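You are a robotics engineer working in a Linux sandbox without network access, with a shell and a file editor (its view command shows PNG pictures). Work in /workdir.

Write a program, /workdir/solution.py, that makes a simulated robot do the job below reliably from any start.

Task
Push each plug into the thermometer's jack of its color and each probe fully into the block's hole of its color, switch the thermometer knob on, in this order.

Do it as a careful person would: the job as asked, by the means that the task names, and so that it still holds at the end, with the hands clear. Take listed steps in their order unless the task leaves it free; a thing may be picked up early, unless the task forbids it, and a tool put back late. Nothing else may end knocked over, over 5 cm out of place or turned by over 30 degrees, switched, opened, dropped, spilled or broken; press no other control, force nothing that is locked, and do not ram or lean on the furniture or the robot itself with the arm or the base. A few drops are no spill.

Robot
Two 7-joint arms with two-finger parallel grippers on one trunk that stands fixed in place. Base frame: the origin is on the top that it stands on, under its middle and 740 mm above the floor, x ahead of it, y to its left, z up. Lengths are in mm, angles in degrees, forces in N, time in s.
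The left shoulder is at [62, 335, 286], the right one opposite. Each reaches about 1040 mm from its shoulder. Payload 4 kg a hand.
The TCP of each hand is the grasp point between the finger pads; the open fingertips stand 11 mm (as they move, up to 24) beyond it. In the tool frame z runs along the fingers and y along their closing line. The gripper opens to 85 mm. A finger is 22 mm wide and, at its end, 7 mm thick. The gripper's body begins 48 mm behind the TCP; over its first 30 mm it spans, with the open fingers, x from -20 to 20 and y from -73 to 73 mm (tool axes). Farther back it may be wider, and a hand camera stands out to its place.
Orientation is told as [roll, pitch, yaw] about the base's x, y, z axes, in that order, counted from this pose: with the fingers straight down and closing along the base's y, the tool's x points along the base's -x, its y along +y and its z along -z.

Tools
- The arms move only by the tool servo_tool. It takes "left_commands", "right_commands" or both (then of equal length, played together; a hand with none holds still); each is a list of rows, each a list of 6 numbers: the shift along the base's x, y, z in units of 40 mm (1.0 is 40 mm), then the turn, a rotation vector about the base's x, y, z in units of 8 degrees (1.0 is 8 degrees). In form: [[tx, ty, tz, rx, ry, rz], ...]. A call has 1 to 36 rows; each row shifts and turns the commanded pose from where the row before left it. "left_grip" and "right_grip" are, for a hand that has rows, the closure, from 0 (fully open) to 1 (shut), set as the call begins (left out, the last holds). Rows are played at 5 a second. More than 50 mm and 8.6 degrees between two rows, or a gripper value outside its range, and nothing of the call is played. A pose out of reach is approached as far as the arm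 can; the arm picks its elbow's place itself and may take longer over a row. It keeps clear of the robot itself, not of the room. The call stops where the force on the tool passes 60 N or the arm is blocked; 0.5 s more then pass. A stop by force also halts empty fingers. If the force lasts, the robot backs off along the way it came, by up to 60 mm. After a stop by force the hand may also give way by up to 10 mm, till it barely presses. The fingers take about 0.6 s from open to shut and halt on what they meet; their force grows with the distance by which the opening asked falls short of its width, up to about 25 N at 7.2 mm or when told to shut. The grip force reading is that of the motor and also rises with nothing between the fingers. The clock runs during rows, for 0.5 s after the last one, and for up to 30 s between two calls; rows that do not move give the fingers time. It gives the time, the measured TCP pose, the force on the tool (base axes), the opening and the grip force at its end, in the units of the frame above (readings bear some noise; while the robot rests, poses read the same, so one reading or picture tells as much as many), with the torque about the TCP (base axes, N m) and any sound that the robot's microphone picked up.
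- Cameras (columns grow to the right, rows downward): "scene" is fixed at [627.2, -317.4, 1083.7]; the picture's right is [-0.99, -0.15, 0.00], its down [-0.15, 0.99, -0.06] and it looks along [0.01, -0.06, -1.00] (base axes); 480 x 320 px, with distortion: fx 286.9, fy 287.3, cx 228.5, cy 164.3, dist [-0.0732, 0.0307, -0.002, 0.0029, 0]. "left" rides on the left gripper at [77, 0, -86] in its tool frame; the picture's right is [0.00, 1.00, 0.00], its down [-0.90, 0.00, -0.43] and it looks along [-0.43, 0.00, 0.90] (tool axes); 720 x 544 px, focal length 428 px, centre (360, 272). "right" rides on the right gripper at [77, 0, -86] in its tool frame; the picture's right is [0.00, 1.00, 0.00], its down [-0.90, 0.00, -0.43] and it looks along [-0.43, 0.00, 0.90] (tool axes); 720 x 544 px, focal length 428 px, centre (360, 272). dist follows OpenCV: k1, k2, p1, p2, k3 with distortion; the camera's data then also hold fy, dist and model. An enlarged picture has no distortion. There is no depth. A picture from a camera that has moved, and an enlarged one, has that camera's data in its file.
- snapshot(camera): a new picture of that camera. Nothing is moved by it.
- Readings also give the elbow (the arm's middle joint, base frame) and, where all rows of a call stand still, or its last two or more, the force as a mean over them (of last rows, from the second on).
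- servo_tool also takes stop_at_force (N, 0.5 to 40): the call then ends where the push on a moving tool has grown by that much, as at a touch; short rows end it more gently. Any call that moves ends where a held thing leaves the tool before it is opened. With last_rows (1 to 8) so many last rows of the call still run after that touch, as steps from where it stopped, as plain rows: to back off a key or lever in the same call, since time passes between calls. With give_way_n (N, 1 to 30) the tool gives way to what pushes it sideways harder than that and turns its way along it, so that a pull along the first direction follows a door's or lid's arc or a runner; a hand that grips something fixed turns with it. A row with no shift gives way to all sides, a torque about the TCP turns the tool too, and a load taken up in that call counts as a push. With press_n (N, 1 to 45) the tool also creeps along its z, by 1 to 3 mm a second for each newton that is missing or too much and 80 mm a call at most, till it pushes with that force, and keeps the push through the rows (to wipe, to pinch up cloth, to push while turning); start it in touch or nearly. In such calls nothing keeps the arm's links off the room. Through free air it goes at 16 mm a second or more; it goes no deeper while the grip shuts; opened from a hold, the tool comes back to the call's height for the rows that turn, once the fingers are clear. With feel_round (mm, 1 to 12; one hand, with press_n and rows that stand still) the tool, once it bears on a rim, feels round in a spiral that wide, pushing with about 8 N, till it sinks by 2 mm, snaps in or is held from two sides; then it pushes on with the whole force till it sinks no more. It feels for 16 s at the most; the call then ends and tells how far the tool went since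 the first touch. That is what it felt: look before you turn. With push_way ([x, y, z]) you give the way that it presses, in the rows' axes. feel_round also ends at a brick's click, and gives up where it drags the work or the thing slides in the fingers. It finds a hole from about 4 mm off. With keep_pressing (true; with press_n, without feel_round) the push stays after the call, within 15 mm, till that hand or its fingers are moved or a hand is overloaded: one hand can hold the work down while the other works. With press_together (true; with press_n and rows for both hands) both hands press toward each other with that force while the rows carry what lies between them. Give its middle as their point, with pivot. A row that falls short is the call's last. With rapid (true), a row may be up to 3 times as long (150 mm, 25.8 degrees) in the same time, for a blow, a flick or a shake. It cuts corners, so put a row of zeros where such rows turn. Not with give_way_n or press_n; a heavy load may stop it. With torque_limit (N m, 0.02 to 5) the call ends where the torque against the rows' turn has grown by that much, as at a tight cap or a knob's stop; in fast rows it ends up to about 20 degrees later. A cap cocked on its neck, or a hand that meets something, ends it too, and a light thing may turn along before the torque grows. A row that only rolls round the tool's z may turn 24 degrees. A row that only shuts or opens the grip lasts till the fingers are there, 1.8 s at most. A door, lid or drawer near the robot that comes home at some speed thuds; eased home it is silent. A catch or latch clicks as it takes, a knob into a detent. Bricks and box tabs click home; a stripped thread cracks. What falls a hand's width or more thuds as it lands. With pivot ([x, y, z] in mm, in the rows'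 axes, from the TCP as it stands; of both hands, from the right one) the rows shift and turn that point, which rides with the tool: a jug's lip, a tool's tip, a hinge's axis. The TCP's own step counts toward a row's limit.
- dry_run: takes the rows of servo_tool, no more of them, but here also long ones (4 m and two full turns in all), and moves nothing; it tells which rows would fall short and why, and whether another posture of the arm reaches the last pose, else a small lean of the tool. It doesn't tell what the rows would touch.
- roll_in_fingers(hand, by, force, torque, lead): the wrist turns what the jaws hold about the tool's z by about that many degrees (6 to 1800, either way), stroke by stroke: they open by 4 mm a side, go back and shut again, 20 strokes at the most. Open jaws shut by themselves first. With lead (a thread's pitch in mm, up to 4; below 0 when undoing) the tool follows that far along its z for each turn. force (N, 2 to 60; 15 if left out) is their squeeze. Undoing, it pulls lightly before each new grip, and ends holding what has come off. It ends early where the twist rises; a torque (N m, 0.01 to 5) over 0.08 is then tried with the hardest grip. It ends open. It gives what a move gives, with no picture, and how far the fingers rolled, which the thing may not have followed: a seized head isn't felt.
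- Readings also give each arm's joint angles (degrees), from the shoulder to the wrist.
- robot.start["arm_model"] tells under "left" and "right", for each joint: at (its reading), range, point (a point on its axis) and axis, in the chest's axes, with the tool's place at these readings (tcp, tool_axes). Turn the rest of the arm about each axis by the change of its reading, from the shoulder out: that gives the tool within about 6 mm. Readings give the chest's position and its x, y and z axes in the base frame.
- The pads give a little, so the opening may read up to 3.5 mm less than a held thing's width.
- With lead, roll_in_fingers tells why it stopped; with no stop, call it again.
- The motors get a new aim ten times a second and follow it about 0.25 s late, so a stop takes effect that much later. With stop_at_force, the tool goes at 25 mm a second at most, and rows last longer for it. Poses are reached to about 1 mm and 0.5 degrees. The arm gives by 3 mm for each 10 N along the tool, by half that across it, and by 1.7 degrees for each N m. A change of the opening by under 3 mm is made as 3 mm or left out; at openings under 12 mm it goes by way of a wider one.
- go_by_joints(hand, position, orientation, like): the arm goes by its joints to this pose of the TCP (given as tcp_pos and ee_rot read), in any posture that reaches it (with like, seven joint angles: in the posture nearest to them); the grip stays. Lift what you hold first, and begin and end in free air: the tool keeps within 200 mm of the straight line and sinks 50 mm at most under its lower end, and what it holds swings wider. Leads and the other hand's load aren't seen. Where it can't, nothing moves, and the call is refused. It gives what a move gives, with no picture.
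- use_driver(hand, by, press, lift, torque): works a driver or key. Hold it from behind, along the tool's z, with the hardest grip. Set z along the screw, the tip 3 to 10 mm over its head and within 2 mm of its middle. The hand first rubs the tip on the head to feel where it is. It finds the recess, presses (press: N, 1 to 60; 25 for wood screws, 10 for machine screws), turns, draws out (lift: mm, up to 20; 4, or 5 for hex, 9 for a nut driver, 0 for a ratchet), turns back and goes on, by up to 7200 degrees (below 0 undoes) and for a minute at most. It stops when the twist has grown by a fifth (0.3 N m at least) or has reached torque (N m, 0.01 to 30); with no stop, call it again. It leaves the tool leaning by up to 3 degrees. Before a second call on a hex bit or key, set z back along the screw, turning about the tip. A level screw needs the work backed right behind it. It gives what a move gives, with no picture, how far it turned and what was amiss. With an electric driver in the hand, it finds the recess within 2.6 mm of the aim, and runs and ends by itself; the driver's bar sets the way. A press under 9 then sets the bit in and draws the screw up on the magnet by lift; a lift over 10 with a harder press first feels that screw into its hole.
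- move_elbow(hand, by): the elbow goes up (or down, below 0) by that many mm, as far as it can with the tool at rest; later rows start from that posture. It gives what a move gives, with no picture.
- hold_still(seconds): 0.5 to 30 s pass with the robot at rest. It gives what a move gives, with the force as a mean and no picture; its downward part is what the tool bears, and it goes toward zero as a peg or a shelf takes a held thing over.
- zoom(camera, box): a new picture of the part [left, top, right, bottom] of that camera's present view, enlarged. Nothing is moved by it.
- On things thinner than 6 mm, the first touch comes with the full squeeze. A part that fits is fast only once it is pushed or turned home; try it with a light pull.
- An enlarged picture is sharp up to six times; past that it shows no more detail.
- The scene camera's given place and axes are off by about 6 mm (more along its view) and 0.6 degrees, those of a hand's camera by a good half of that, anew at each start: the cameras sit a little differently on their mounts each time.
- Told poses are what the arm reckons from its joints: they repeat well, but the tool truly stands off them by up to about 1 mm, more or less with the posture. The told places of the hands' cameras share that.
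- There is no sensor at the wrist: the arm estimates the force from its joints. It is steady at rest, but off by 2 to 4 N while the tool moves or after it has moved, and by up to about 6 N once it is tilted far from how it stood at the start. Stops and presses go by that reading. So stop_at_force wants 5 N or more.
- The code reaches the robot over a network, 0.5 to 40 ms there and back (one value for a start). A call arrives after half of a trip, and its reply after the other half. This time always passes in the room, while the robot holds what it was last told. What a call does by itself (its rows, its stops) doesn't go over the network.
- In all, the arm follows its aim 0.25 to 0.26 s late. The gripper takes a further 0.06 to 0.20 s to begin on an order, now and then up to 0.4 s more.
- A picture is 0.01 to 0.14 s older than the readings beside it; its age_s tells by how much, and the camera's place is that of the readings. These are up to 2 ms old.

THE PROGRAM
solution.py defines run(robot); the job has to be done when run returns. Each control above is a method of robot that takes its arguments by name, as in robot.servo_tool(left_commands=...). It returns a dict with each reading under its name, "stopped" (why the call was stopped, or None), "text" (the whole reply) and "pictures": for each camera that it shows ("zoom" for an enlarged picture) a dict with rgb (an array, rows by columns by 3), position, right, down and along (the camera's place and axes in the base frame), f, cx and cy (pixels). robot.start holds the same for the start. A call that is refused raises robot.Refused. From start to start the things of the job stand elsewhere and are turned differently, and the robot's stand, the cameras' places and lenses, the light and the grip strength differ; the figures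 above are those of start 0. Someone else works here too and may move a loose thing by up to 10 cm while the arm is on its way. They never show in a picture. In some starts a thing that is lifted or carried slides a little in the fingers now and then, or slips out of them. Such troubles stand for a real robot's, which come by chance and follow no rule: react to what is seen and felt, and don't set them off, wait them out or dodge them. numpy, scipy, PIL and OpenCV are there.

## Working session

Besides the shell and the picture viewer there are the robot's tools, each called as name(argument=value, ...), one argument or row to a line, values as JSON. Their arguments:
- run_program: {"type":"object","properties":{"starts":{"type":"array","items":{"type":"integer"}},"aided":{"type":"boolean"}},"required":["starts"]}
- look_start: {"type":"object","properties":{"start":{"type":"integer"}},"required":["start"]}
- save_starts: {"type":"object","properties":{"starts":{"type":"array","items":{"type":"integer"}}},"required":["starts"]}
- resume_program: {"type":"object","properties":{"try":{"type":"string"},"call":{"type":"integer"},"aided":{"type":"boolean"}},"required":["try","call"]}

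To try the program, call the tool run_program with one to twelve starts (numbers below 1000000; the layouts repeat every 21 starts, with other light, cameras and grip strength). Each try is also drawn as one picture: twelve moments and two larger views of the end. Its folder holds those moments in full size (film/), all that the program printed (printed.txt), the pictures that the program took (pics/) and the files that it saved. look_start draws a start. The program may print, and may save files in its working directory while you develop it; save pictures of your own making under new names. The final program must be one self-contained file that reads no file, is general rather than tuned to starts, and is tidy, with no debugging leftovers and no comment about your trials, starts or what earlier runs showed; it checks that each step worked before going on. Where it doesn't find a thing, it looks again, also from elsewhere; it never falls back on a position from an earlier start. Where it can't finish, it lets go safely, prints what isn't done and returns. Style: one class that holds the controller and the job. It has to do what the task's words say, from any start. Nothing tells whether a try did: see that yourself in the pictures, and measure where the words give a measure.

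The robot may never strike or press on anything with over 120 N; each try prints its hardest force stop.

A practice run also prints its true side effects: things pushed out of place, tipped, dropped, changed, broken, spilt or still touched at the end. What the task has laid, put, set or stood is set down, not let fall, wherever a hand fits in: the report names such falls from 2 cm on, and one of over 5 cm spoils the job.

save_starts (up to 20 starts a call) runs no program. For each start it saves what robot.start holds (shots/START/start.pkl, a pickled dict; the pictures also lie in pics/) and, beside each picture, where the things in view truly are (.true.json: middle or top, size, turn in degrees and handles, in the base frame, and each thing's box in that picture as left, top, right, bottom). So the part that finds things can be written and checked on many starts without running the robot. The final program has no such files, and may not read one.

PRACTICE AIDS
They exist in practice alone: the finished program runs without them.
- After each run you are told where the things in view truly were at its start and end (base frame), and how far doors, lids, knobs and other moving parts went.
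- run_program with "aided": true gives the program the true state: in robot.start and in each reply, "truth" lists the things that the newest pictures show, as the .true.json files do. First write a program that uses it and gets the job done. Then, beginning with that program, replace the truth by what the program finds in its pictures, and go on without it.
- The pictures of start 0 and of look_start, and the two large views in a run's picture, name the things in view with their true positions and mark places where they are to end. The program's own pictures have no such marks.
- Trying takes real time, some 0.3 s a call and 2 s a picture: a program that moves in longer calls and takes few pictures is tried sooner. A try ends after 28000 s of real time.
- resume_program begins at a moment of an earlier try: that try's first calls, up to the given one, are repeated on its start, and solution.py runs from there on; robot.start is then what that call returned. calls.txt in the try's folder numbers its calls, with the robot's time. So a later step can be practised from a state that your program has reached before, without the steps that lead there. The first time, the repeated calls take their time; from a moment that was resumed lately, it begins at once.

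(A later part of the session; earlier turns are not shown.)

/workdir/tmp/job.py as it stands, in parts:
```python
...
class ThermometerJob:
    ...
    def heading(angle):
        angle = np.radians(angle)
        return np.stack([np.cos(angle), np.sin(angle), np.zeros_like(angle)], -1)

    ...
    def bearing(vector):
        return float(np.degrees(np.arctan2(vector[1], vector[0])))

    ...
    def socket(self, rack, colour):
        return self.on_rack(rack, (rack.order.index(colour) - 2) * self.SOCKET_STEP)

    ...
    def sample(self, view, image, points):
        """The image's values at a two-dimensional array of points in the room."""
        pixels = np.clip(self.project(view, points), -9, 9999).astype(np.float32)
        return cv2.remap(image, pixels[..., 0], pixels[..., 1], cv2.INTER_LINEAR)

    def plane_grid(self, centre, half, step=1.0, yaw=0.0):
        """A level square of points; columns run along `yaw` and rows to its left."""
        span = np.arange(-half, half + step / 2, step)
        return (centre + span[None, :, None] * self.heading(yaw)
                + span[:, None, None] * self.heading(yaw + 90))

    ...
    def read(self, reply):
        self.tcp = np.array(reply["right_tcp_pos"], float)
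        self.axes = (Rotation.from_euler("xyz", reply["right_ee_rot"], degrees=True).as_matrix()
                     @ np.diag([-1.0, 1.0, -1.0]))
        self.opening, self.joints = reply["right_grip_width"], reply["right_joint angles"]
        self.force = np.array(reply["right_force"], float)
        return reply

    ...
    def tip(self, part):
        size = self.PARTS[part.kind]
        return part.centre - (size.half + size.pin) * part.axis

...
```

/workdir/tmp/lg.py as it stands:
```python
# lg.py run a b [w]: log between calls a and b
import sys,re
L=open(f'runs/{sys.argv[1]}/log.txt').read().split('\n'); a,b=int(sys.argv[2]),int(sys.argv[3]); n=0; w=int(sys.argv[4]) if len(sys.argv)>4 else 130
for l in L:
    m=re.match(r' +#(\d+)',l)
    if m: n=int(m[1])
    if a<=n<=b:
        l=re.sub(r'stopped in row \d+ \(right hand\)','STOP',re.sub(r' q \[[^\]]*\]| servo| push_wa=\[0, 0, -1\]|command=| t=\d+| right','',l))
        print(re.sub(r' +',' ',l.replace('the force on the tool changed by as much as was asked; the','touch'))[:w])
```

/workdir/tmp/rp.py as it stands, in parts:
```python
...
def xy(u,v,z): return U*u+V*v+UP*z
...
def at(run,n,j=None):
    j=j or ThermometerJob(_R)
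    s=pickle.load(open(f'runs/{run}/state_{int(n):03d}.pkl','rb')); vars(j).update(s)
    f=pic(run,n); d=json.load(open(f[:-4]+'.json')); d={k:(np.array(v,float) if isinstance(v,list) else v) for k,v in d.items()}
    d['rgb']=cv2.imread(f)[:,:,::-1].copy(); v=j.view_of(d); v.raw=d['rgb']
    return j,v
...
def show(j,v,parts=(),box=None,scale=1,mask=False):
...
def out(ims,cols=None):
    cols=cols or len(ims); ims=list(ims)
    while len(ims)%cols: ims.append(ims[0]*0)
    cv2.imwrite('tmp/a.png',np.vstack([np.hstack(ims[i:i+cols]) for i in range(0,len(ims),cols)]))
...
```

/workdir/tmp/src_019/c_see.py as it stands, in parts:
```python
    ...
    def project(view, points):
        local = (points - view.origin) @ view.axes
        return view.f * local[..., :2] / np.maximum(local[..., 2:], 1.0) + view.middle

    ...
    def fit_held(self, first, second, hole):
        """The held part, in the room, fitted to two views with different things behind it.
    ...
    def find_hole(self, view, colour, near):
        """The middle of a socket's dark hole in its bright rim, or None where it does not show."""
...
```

resume_program(
  try="019_start9",
  call=385,
  aided=true,
)

```text
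start 9: the program ran to its end; ended at 688 s after 4 calls; force stops 0; side effects: th yellow probe is still touched; picture: runs/021_start9/film.png
truly, at the start (base frame, mm): red lead middle [946.0, -433.0, 3.0]; red plug middle [865.0, -526.0, 6.0], turned -47.0 degrees; red probe middle [810.0, -517.0, 7.0], turned -47.0 degrees; yellow lead middle [784.0, -444.0, 2.0]; yellow plug middle [717.0, -547.0, 6.0], turned -34.0 degrees; yellow probe middle [663.0, -551.0, 7.0], turned -34.0 degrees; green lead middle [484.0, -100.0, 2.0]; green plug middle [433.0, -216.0, 6.0], turned -33.0 degrees; green probe middle [378.0, -220.0, 7.0], turned -33.0 degrees; blue lead middle [916.0, -499.0, 2.0]; blue plug middle [914.0, -625.0, 6.0], turned -11.0 degrees; blue probe middle [865.0, -651.0, 7.0], turned -11.0 degrees; purple lead middle [538.0, -193.0, 2.0]; purple plug middle [477.0, -304.0, 6.0], turned -38.0 degrees; purple probe middle [423.0, -305.0, 7.0], turned -38.0 degrees; thermometer knob middle [663.0, -442.0, 43.0], turned to 0.0 degrees (shut 0.0, open 90.0)
truly, at the end (base frame, mm): red lead middle [663.0, -260.0, 121.0]; red probe middle [652.0, -222.0, 70.0], turned -125.0 degrees; yellow lead middle [693.0, -322.0, 133.0]; yellow probe middle [678.0, -254.0, 148.0], turned -124.0 degrees; green lead middle [571.0, -258.0, 42.0]; green plug middle [630.0, -347.0, 46.0], turned -40.0 degrees; green probe middle [366.0, -190.0, 7.0], turned 69.0 degrees; blue lead middle [708.0, -347.0, 91.0]; blue probe middle [736.0, -315.0, 70.0], turned -20.0 degrees; purple lead middle [611.0, -298.0, 50.0]; purple plug middle [698.0, -396.0, 46.0], turned -39.0 degrees; purple probe middle [410.0, -291.0, 7.0], turned -68.0 degrees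; thermometer knob middle [662.0, -435.0, 43.0], turned to 0.0 degrees (shut 0.0, open 90.0); probe block middle [708.0, -284.0, 40.0], turned -48.0 degrees; meat thermometer middle [613.0, -370.0, 17.0], turned -36.0 degrees
truly, parts that move: thermometer knob turns from 0 (shut) to 90 (open) degrees: 0 at the start, 0 to 0 on the way, 0 at the end
{'position': array([ 641.7, -288.8,  288. ]), 'right': array([ 0.6685, -0.7436, -0.0073]), 'down': array([-0.634 , -0.5648, -0.5281]), 'along': array([ 0.3887,  0.3577, -0.8491]), 'f': 2568.7, 'cx': 360.0, 'cy': -586.0, 'age_s': 0.107} (544, 720, 3)
{'position': array([ 641.9, -288.8,  291.9]), 'right': array([ 0.6686, -0.7437, -0.0073]), 'down': array([-0.6344, -0.5651, -0.5276]), 'along': array([ 0.3881,  0.3574, -0.8495]), 'f': 2568.7, 'cx': 360.0, 'cy': -586.0, 'age_s': 0.105} (544, 720, 3)
```

```bash
cd /workdir && python3 -c "
import cv2,numpy as np
cv2.imwrite('tmp/a.png',np.hstack([cv2.imread('runs/021_start9/z%d.png'%i) for i in (0,1)]))"; ls runs/021_start9 runs/021_start9/pics | head -20
```

```text
runs/021_start9:
calls.txt
film
film.png
pics
printed.txt
solution.py
z0.png
z1.png

runs/021_start9/pics:
433_zoom.json
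433_zoom.png
435_zoom.json
435_zoom.png
```

View /workdir/tmp/a.png

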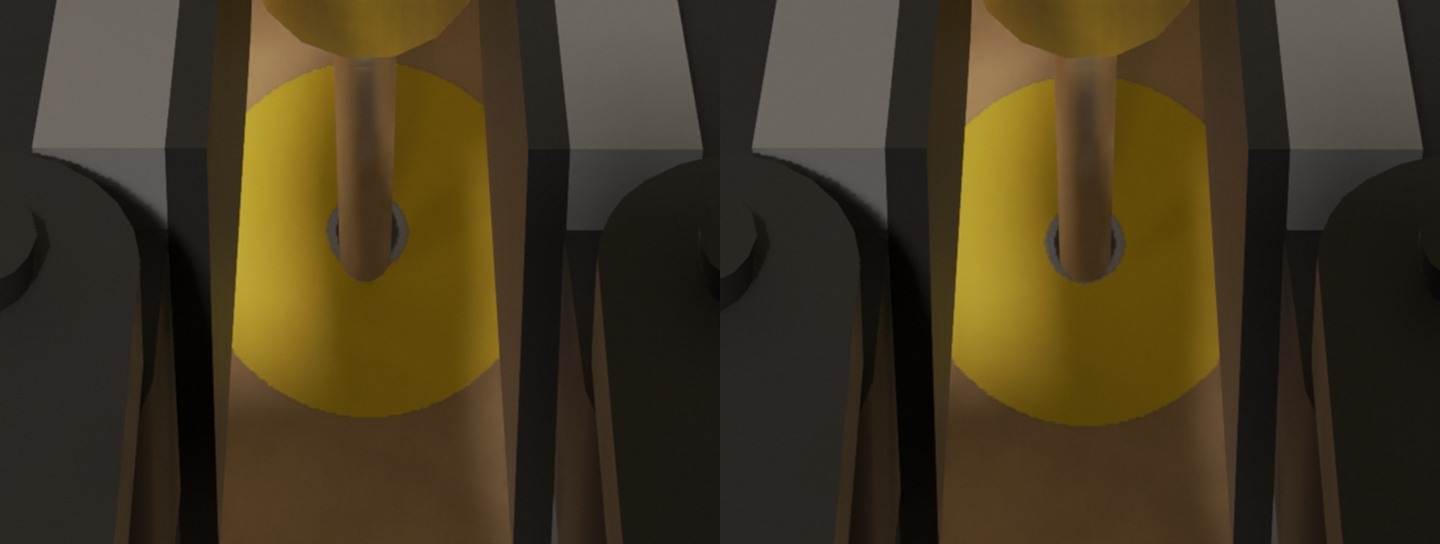

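```bash
cd /workdir && sed -n '/def outside/,/def patch/p' src/c_see.py; cat > tmp/t50.py <<'E'
from rp import *
ims=[]
for run,n in [('019_start9',380),('019_start9',393),('019_start3',547),('019_start7',537),('019_start2',379),('019_start0',370)]:
    ns=sorted(int(s.split('_')[-1][:-4]) for s in glob.glob(f'runs/{run}/state_*.pkl')); n=max(k for k in ns if k<=n); m=max(k for k in ns if k<n)
    j,f=at(run,m); j,v=at(run,n); c=j.held.colour
    hole=j.find_hole(v,c,j.socket(j.racks['probe'],c)); p=j.fit_held(f,v,hole)
    x,y=j.project(v,j.tip(p)).astype(int)
    im=show(j,v,[p],(x-25,y-40,x+15,y+25),7); q=(j.project(v,np.array([hole,j.tip(p)]))-(x-25,y-40)+0.5)*7
    for k in q: cv2.circle(im,tuple(k.astype(int).tolist()),2,(0,0,255),-1)
    ims.append(im)
out(ims,6)
E
python3 tmp/t50.py
```

```text
    def outside(self, origin, rays, part, pin=False):
        """How far each ray passes outside a part's coloured outline, or that of its pin."""
        size = self.PARTS[part.kind]
        offset, cos = origin - part.centre, rays @ part.axis
        sin = np.sqrt(np.maximum(1 - cos ** 2, 1e-6))
        across = np.abs(rays @ np.cross(part.axis, offset)) / sin
        along = (offset @ part.axis - cos * (rays @ offset)) / sin
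        end, wide = size.half, 0.65 * size.radius
        pieces = [(2 - end - size.pin, -end, 2.0)] if pin else [
            (-end, end, size.radius), (end, end + 3, wide), (end + 3, end + 6, wide / 2 + 1.2),
            (end + 6, end + 10, 2.5), (end + 10, end + 14, 1.6)]
        return np.min([np.maximum(across - radius,
                                  np.abs(along - (low + high) / 2 * sin) - (high - low) / 2 * sin
                                  - np.abs(cos) * np.sqrt(np.maximum(radius ** 2 - across ** 2, 0)))
                       for low, high, radius in pieces], 0)

    def patch(self, view, part, margin):
```

View /workdir/tmp/a.png

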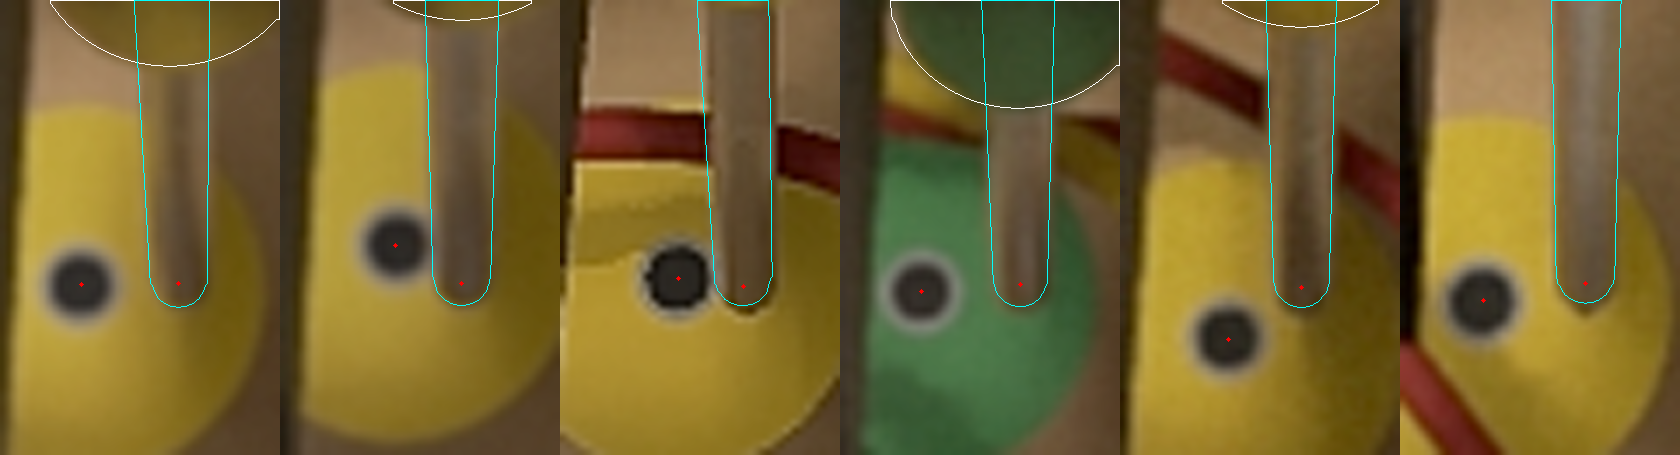

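```bash
cd /workdir && cat > solution.py <<'E'
import numpy as np, cv2
U=np.array([1,-1,0])/2**.5;V=np.array([1,1,0])/2**.5;Z=np.array([0,0,1.])
def run(robot):
    p=np.array(robot.start['right_tcp_pos']); p0=p.copy()
    def go(q,n=1,rest=0,**k):
        nonlocal p
        r=robot.servo_tool(right_commands=[[*((q-p)/40/n),0,0,0]]*n+[[0]*6]*rest,**k); p=np.array(r['right_tcp_pos']); return r
    go(p+4*Z,1,1); i=0
    for du,dv in [(0,0.6*k) for k in range(0,10)]+[(k*0.6,2.4) for k in(-3,-2,-1,1,2,3)]+[(-6,2.4)]:
        q=p0+du*U+dv*V+3*Z
        go(q,1,1); go(q,1,1); a=p-p0
        r=robot.zoom(camera='right',box=[320,380,400,440]); cv2.imwrite('z%d.png'%i,r['pictures']['zoom']['rgb'][:,:,::-1]); i+=1
        r=go(p-12*Z,4,stop_at_force=6); b=p-p0
        print('%.1f %.1f | %.1f %.1f | %.1f %.1f %.1f'%(du,dv,a@U,a@V,b@U,b@V,b[2]),bool(r['stopped']),r['right_force'][2],r['pictures'].keys())
        go(p+(p0[2]+4-p[2])*Z,2)
E
```

```text
(no output)
```

resume_program(
  try="019_start9",
  call=385,
  aided=false,
)

```text
start 9: the program ran to its end; ended at 757 s after 86 calls; force stops 0; side effects: th yellow probe is still touched; picture: runs/022_start9/film.png
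truly, at the start (base frame, mm): red lead middle [946.0, -433.0, 3.0]; red plug middle [865.0, -526.0, 6.0], turned -47.0 degrees; red probe middle [810.0, -517.0, 7.0], turned -47.0 degrees; yellow lead middle [784.0, -444.0, 2.0]; yellow plug middle [717.0, -547.0, 6.0], turned -34.0 degrees; yellow probe middle [663.0, -551.0, 7.0], turned -34.0 degrees; green lead middle [484.0, -100.0, 2.0]; green plug middle [433.0, -216.0, 6.0], turned -33.0 degrees; green probe middle [378.0, -220.0, 7.0], turned -33.0 degrees; blue lead middle [916.0, -499.0, 2.0]; blue plug middle [914.0, -625.0, 6.0], turned -11.0 degrees; blue probe middle [865.0, -651.0, 7.0], turned -11.0 degrees; purple lead middle [538.0, -193.0, 2.0]; purple plug middle [477.0, -304.0, 6.0], turned -38.0 degrees; purple probe middle [423.0, -305.0, 7.0], turned -38.0 degrees; thermometer knob middle [663.0, -442.0, 43.0], turned to 0.0 degrees (shut 0.0, open 90.0)
truly, at the end (base frame, mm): red lead middle [663.0, -260.0, 121.0]; red plug middle [562.0, -297.0, 46.0], turned -44.0 degrees; red probe middle [652.0, -222.0, 70.0], turned -125.0 degrees; yellow lead middle [694.0, -317.0, 131.0]; yellow plug middle [596.0, -322.0, 46.0], turned -47.0 degrees; yellow probe middle [670.0, -253.0, 146.0], turned -126.0 degrees; green lead middle [571.0, -258.0, 42.0]; green plug middle [630.0, -347.0, 46.0], turned -39.0 degrees; green probe middle [366.0, -190.0, 7.0], turned 69.0 degrees; blue lead middle [708.0, -346.0, 90.0]; blue plug middle [664.0, -371.0, 46.0], turned -61.0 degrees; blue probe middle [736.0, -316.0, 70.0], turned -20.0 degrees; purple lead middle [611.0, -298.0, 50.0]; purple probe middle [410.0, -291.0, 7.0], turned -67.0 degrees; thermometer knob middle [662.0, -435.0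, 43.0], turned to 0.0 degrees (shut 0.0, open 90.0); probe block middle [708.0, -284.0, 40.0], turned -48.0 degrees
truly, parts that move: thermometer knob turns from 0 (shut) to 90 (open) degrees: 0 at the start, 0 to 0 on the way, 0 at the end
0.0 0.0 | -0.4 0.5 | 0.2 0.6 0.1 True -1.6 dict_keys([])
0.0 0.6 | 0.1 0.4 | -0.8 0.9 0.1 True -1.6 dict_keys([])
0.0 1.2 | 0.4 1.2 | -0.6 1.5 -0.2 True 0.1 dict_keys([])
0.0 1.8 | -0.4 2.5 | -0.6 2.8 -0.3 True -0.3 dict_keys([])
0.0 2.4 | -0.2 2.2 | -0.1 2.5 -0.3 True -2.4 dict_keys([])
0.0 3.0 | -0.4 2.7 | -0.6 3.2 -0.7 True 0.3 dict_keys([])
0.0 3.6 | -0.3 3.8 | -0.5 3.3 -0.9 True 0.8 dict_keys([])
0.0 4.2 | 0.4 3.9 | 0.1 4.6 -1.0 True 0.7 dict_keys([])
0.0 4.8 | -0.8 5.4 | -0.9 5.9 -1.4 True 0.6 dict_keys([])
0.0 5.4 | -0.0 5.4 | -0.2 5.3 -1.6 True 0.5 dict_keys([])
-1.8 2.4 | -1.8 2.7 | -2.1 2.2 -2.3 True -1.4 dict_keys([])
-1.2 2.4 | -1.8 2.1 | -2.0 2.5 -2.3 True 1.7 dict_keys([])
-0.6 2.4 | -0.7 2.3 | -0.8 3.0 -3.0 True -1.6 dict_keys([])
0.6 2.4 | 0.4 2.6 | 0.5 2.9 -3.3 True 0.1 dict_keys([])
1.2 2.4 | 1.1 2.3 | 1.2 2.8 -3.5 True 0.3 dict_keys([])
1.8 2.4 | 1.4 2.3 | 1.2 3.0 -3.8 True 0.7 dict_keys([])
-6.0 2.4 | -6.4 3.3 | -6.4 3.3 -4.0 True -1.5 dict_keys([])
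```

```bash
cd /workdir && python3 -c "
import cv2,numpy as np
I=[cv2.resize(cv2.imread('runs/022_start9/z%d.png'%i)[:,150:570],None,fx=.6,fy=.6,interpolation=cv2.INTER_AREA) for i in (0,2,3,5,7,9,10,12,13,16)]
cv2.imwrite('tmp/a.png',np.vstack([np.hstack(I[:5]),np.hstack(I[5:])]))"
```

```text
(no output)
```

View /workdir/tmp/a.png

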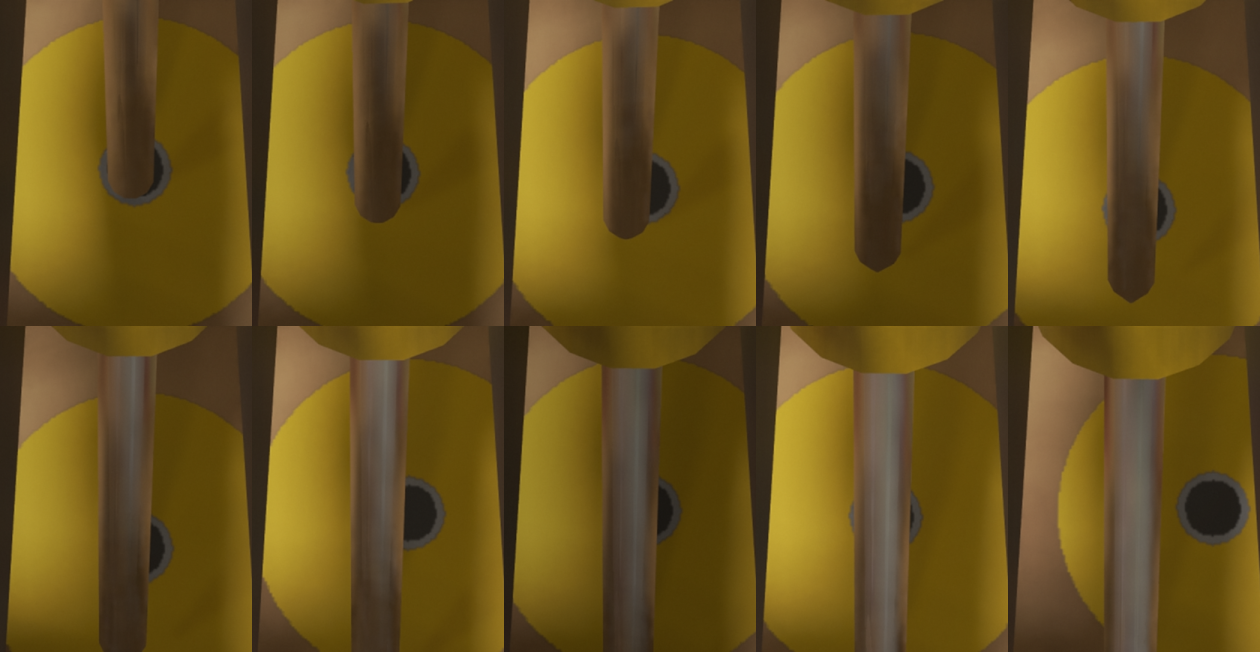

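```bash
cd /workdir && python3 - <<'E'
import re
s=open('runs/020_start4/solution.py').read(); print(eval(s[s.rindex('CODE=')+5:]))
E
python3 tmp/lg.py 020_start4 0 30 140; sed -n '/def within/,/def fit_held/p' src/c_see.py
```

```text
rack=self.racks['probe']; hole=self.socket(rack,'yellow'); back=self.heading(rack.yaw-90)
axes=self.leaning(UP,back,10); corner=np.array([-11,0,24.])
top=hole+44*UP
self.open_to(10.5)
self.move((top+6*UP+40*back-axes@corner,axes))
self.settle((top+5*UP-5*back-axes@corner,axes),corner)
self.look()
self.lower(12,2)
for f in (15,22,30,38,45):
    self.play([],rest=6,press_n=f,push_way=[0,0,-1]); self.look(); print(f,self.snapped,self.robot.truth['yellow probe']['centre'])
self.ease_off()
self.shift(4*UP); self.shift(70*back); self.look_at(hole,250,20)

 #1 3 grip=0.88 [645. 195.4 157.4] F [ 0.8 1.2 -2.6] w 10.5 
 #2 3 [644.4 254.3 144.7] F [-0.7 1.6 -1. ] w 10.5 
 #3 4 [644.7 298.9 144.9] F [ 1.4 1.6 -2.4] w 10.5 
 #4 snapshot
 #5 4 stop_at=6 [644.5 298.8 137.7] F [ 1.1 1.8 -1.5] w 10.5 STOP: touch 
 #6 6 press_n=15 [645. 299. 133.5] F [-0.9 -0.3 10.2] w 10.5 heard: snap
 #7 snapshot
 #8 6 press_n=22 [645.2 299. 133.1] F [-2.3 -1.8 20.5] w 10.8 
 #9 snapshot
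 #10 6 press_n=30 [645. 299.2 132.8] F [-3.2 -2.8 28.5] w 10.8 
 #11 snapshot
 #12 6 press_n=38 [645. 299.1 132.5] F [-3.6 -3.7 36. ] w 10.8 
 #13 snapshot
 #14 6 press_n=45 [645.2 299.2 132.3] F [-4.5 -5. 43.4] w 10.8 
 #15 snapshot
 #16 6 press_n=4 [645. 299.5 133.8] F [-0.6 0.3 15.7] w 10.5 
 #17 1 [644.9 299.5 134. ] F [0.1 1.1 0.6] w 10.5 
 #18 4 [644.9 228.5 134.4] F [ 1.7 1.7 -1.8] w 10.5 
 #19 11 [644.5 217.4 200.4] F [ 1.6 -0.2 -0.1] w 10.5 
 #20 snapshot

    def within(self, rack, points, margin=0.0):
        """Whether points lie over a rack."""
        offset = points - rack.centre
        behind = offset @ self.heading(rack.yaw + 90)
        return ((np.abs(offset @ self.heading(rack.yaw)) < self.RACK_HALF + margin)
                & (behind > -rack.front - margin) & (behind < rack.back + margin))

    def seated_part(self, colour, kind):
        centre = self.socket(self.racks[kind], colour) + self.PARTS[kind].half * UP
        return Record(colour=colour, kind=kind, centre=centre, axis=UP)

    def find_parts(self, view, colour):
        """The plugs and probes of a colour that lie loose in the view, best fit first."""
        rays = view.rays @ view.axes.T
        mask = (view.masks[colour] * view.open > 0.45) & (rays[..., 2] < -0.25)
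        for kind, rack in self.racks.items():
            on_top = self.on_level(view.origin, rays[mask], rack.top)
            loose = np.linalg.norm(on_top - self.socket(rack, colour), axis=1) > self.DISC_RADIUS + 2
            if (colour, kind) in self.seated:
                loose &= self.outside(view.origin, rays[mask], self.seated_part(colour, kind)) > 2.5
            mask[mask] = loose
        mask = cv2.morphologyEx(mask.astype(np.uint8), cv2.MORPH_CLOSE, np.ones((3, 3), np.uint8))
        pixel = (view.origin[2] - 6) / np.maximum(-rays[..., 2], 0.25) / view.f
        width = cv2.distanceTransform(mask, cv2.DIST_L2, 5) * pixel
        count, labels = cv2.connectedComponents((width > 3.9).astype(np.uint8))
        found = []
        for label in range(1, count):
            blob = rays[labels == label]
            floor = 0.0
            for rack in self.racks.values():
                if self.within(rack, self.on_level(view.origin, blob.mean(0), rack.top + 6)):
                    floor = rack.top
            points = self.on_level(view.origin, blob, floor + 6.5)
            centre = points.mean(0)
            inward = (centre - self.table.front) @ self.table.inward
            if (len(points) < 8 or width[labels == label].max() > 11
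                    or not -15 < inward < self.TABLE_DEPTH + 15 or np.ptp(points, axis=0).max() > 80):
                continue
            axis = np.linalg.eigh(np.cov(points.T))[1][:, 2]
            guesses = [Record(colour=colour, kind=kind, axis=self.heading(self.bearing(axis) + flip),
                              centre=np.array([*centre[:2], floor + size.radius]))
                       for (kind, size), flip in product(self.PARTS.items(), (0, 180))
                       if (colour, kind) not in self.seated]
            fits = [self.fit_lying([view], guess, False) for guess in guesses]
            found += sorted((fit for fit in fits if fit.seen > 0.95), key=lambda fit: fit.misfit)[:1]
        return sorted((part for part in found if part.misfit < 0.25), key=lambda part: part.misfit)

    def fit_held(self, first, second, hole):
```

```bash
cd /workdir && cat > tmp/t51.py <<'E'
from rp import *
ims=[]
for run in ['019_start3','019_start9']:
  L=open(f'runs/{run}/log.txt').read().split('\n')
  for i,l in enumerate(L):
    m=re.match(r'< hover <(\w+) probe c=\[([^\]]*)\] hd=(\S+)',l)
    if m and len(ims)<(3 if run.endswith('3') else 6):
        n=[int(re.match(r' +#(\d+)',k)[1]) for k in L[i-3:i] if 'snapshot' in k][-1]
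        j,v=at(run,n); c=xy(*map(float,m[2].split())); a=j.heading(float(m[3])-45)
        tip=c-90*a; tip[2]=4
        g=j.plane_grid(tip+6*a,14,0.1,j.bearing(a)); im=j.sample(v,v.raw,g)[70:-70,:,::-1].copy(); im=cv2.convertScaleAbs(im,alpha=1.6)
        for k in range(0,280,50): cv2.line(im,(k+30,0),(k+30,8),(0,255,255))
        ims.append(im)
out(ims,3)
E
python3 tmp/t51.py
```

```text
(no output)
```

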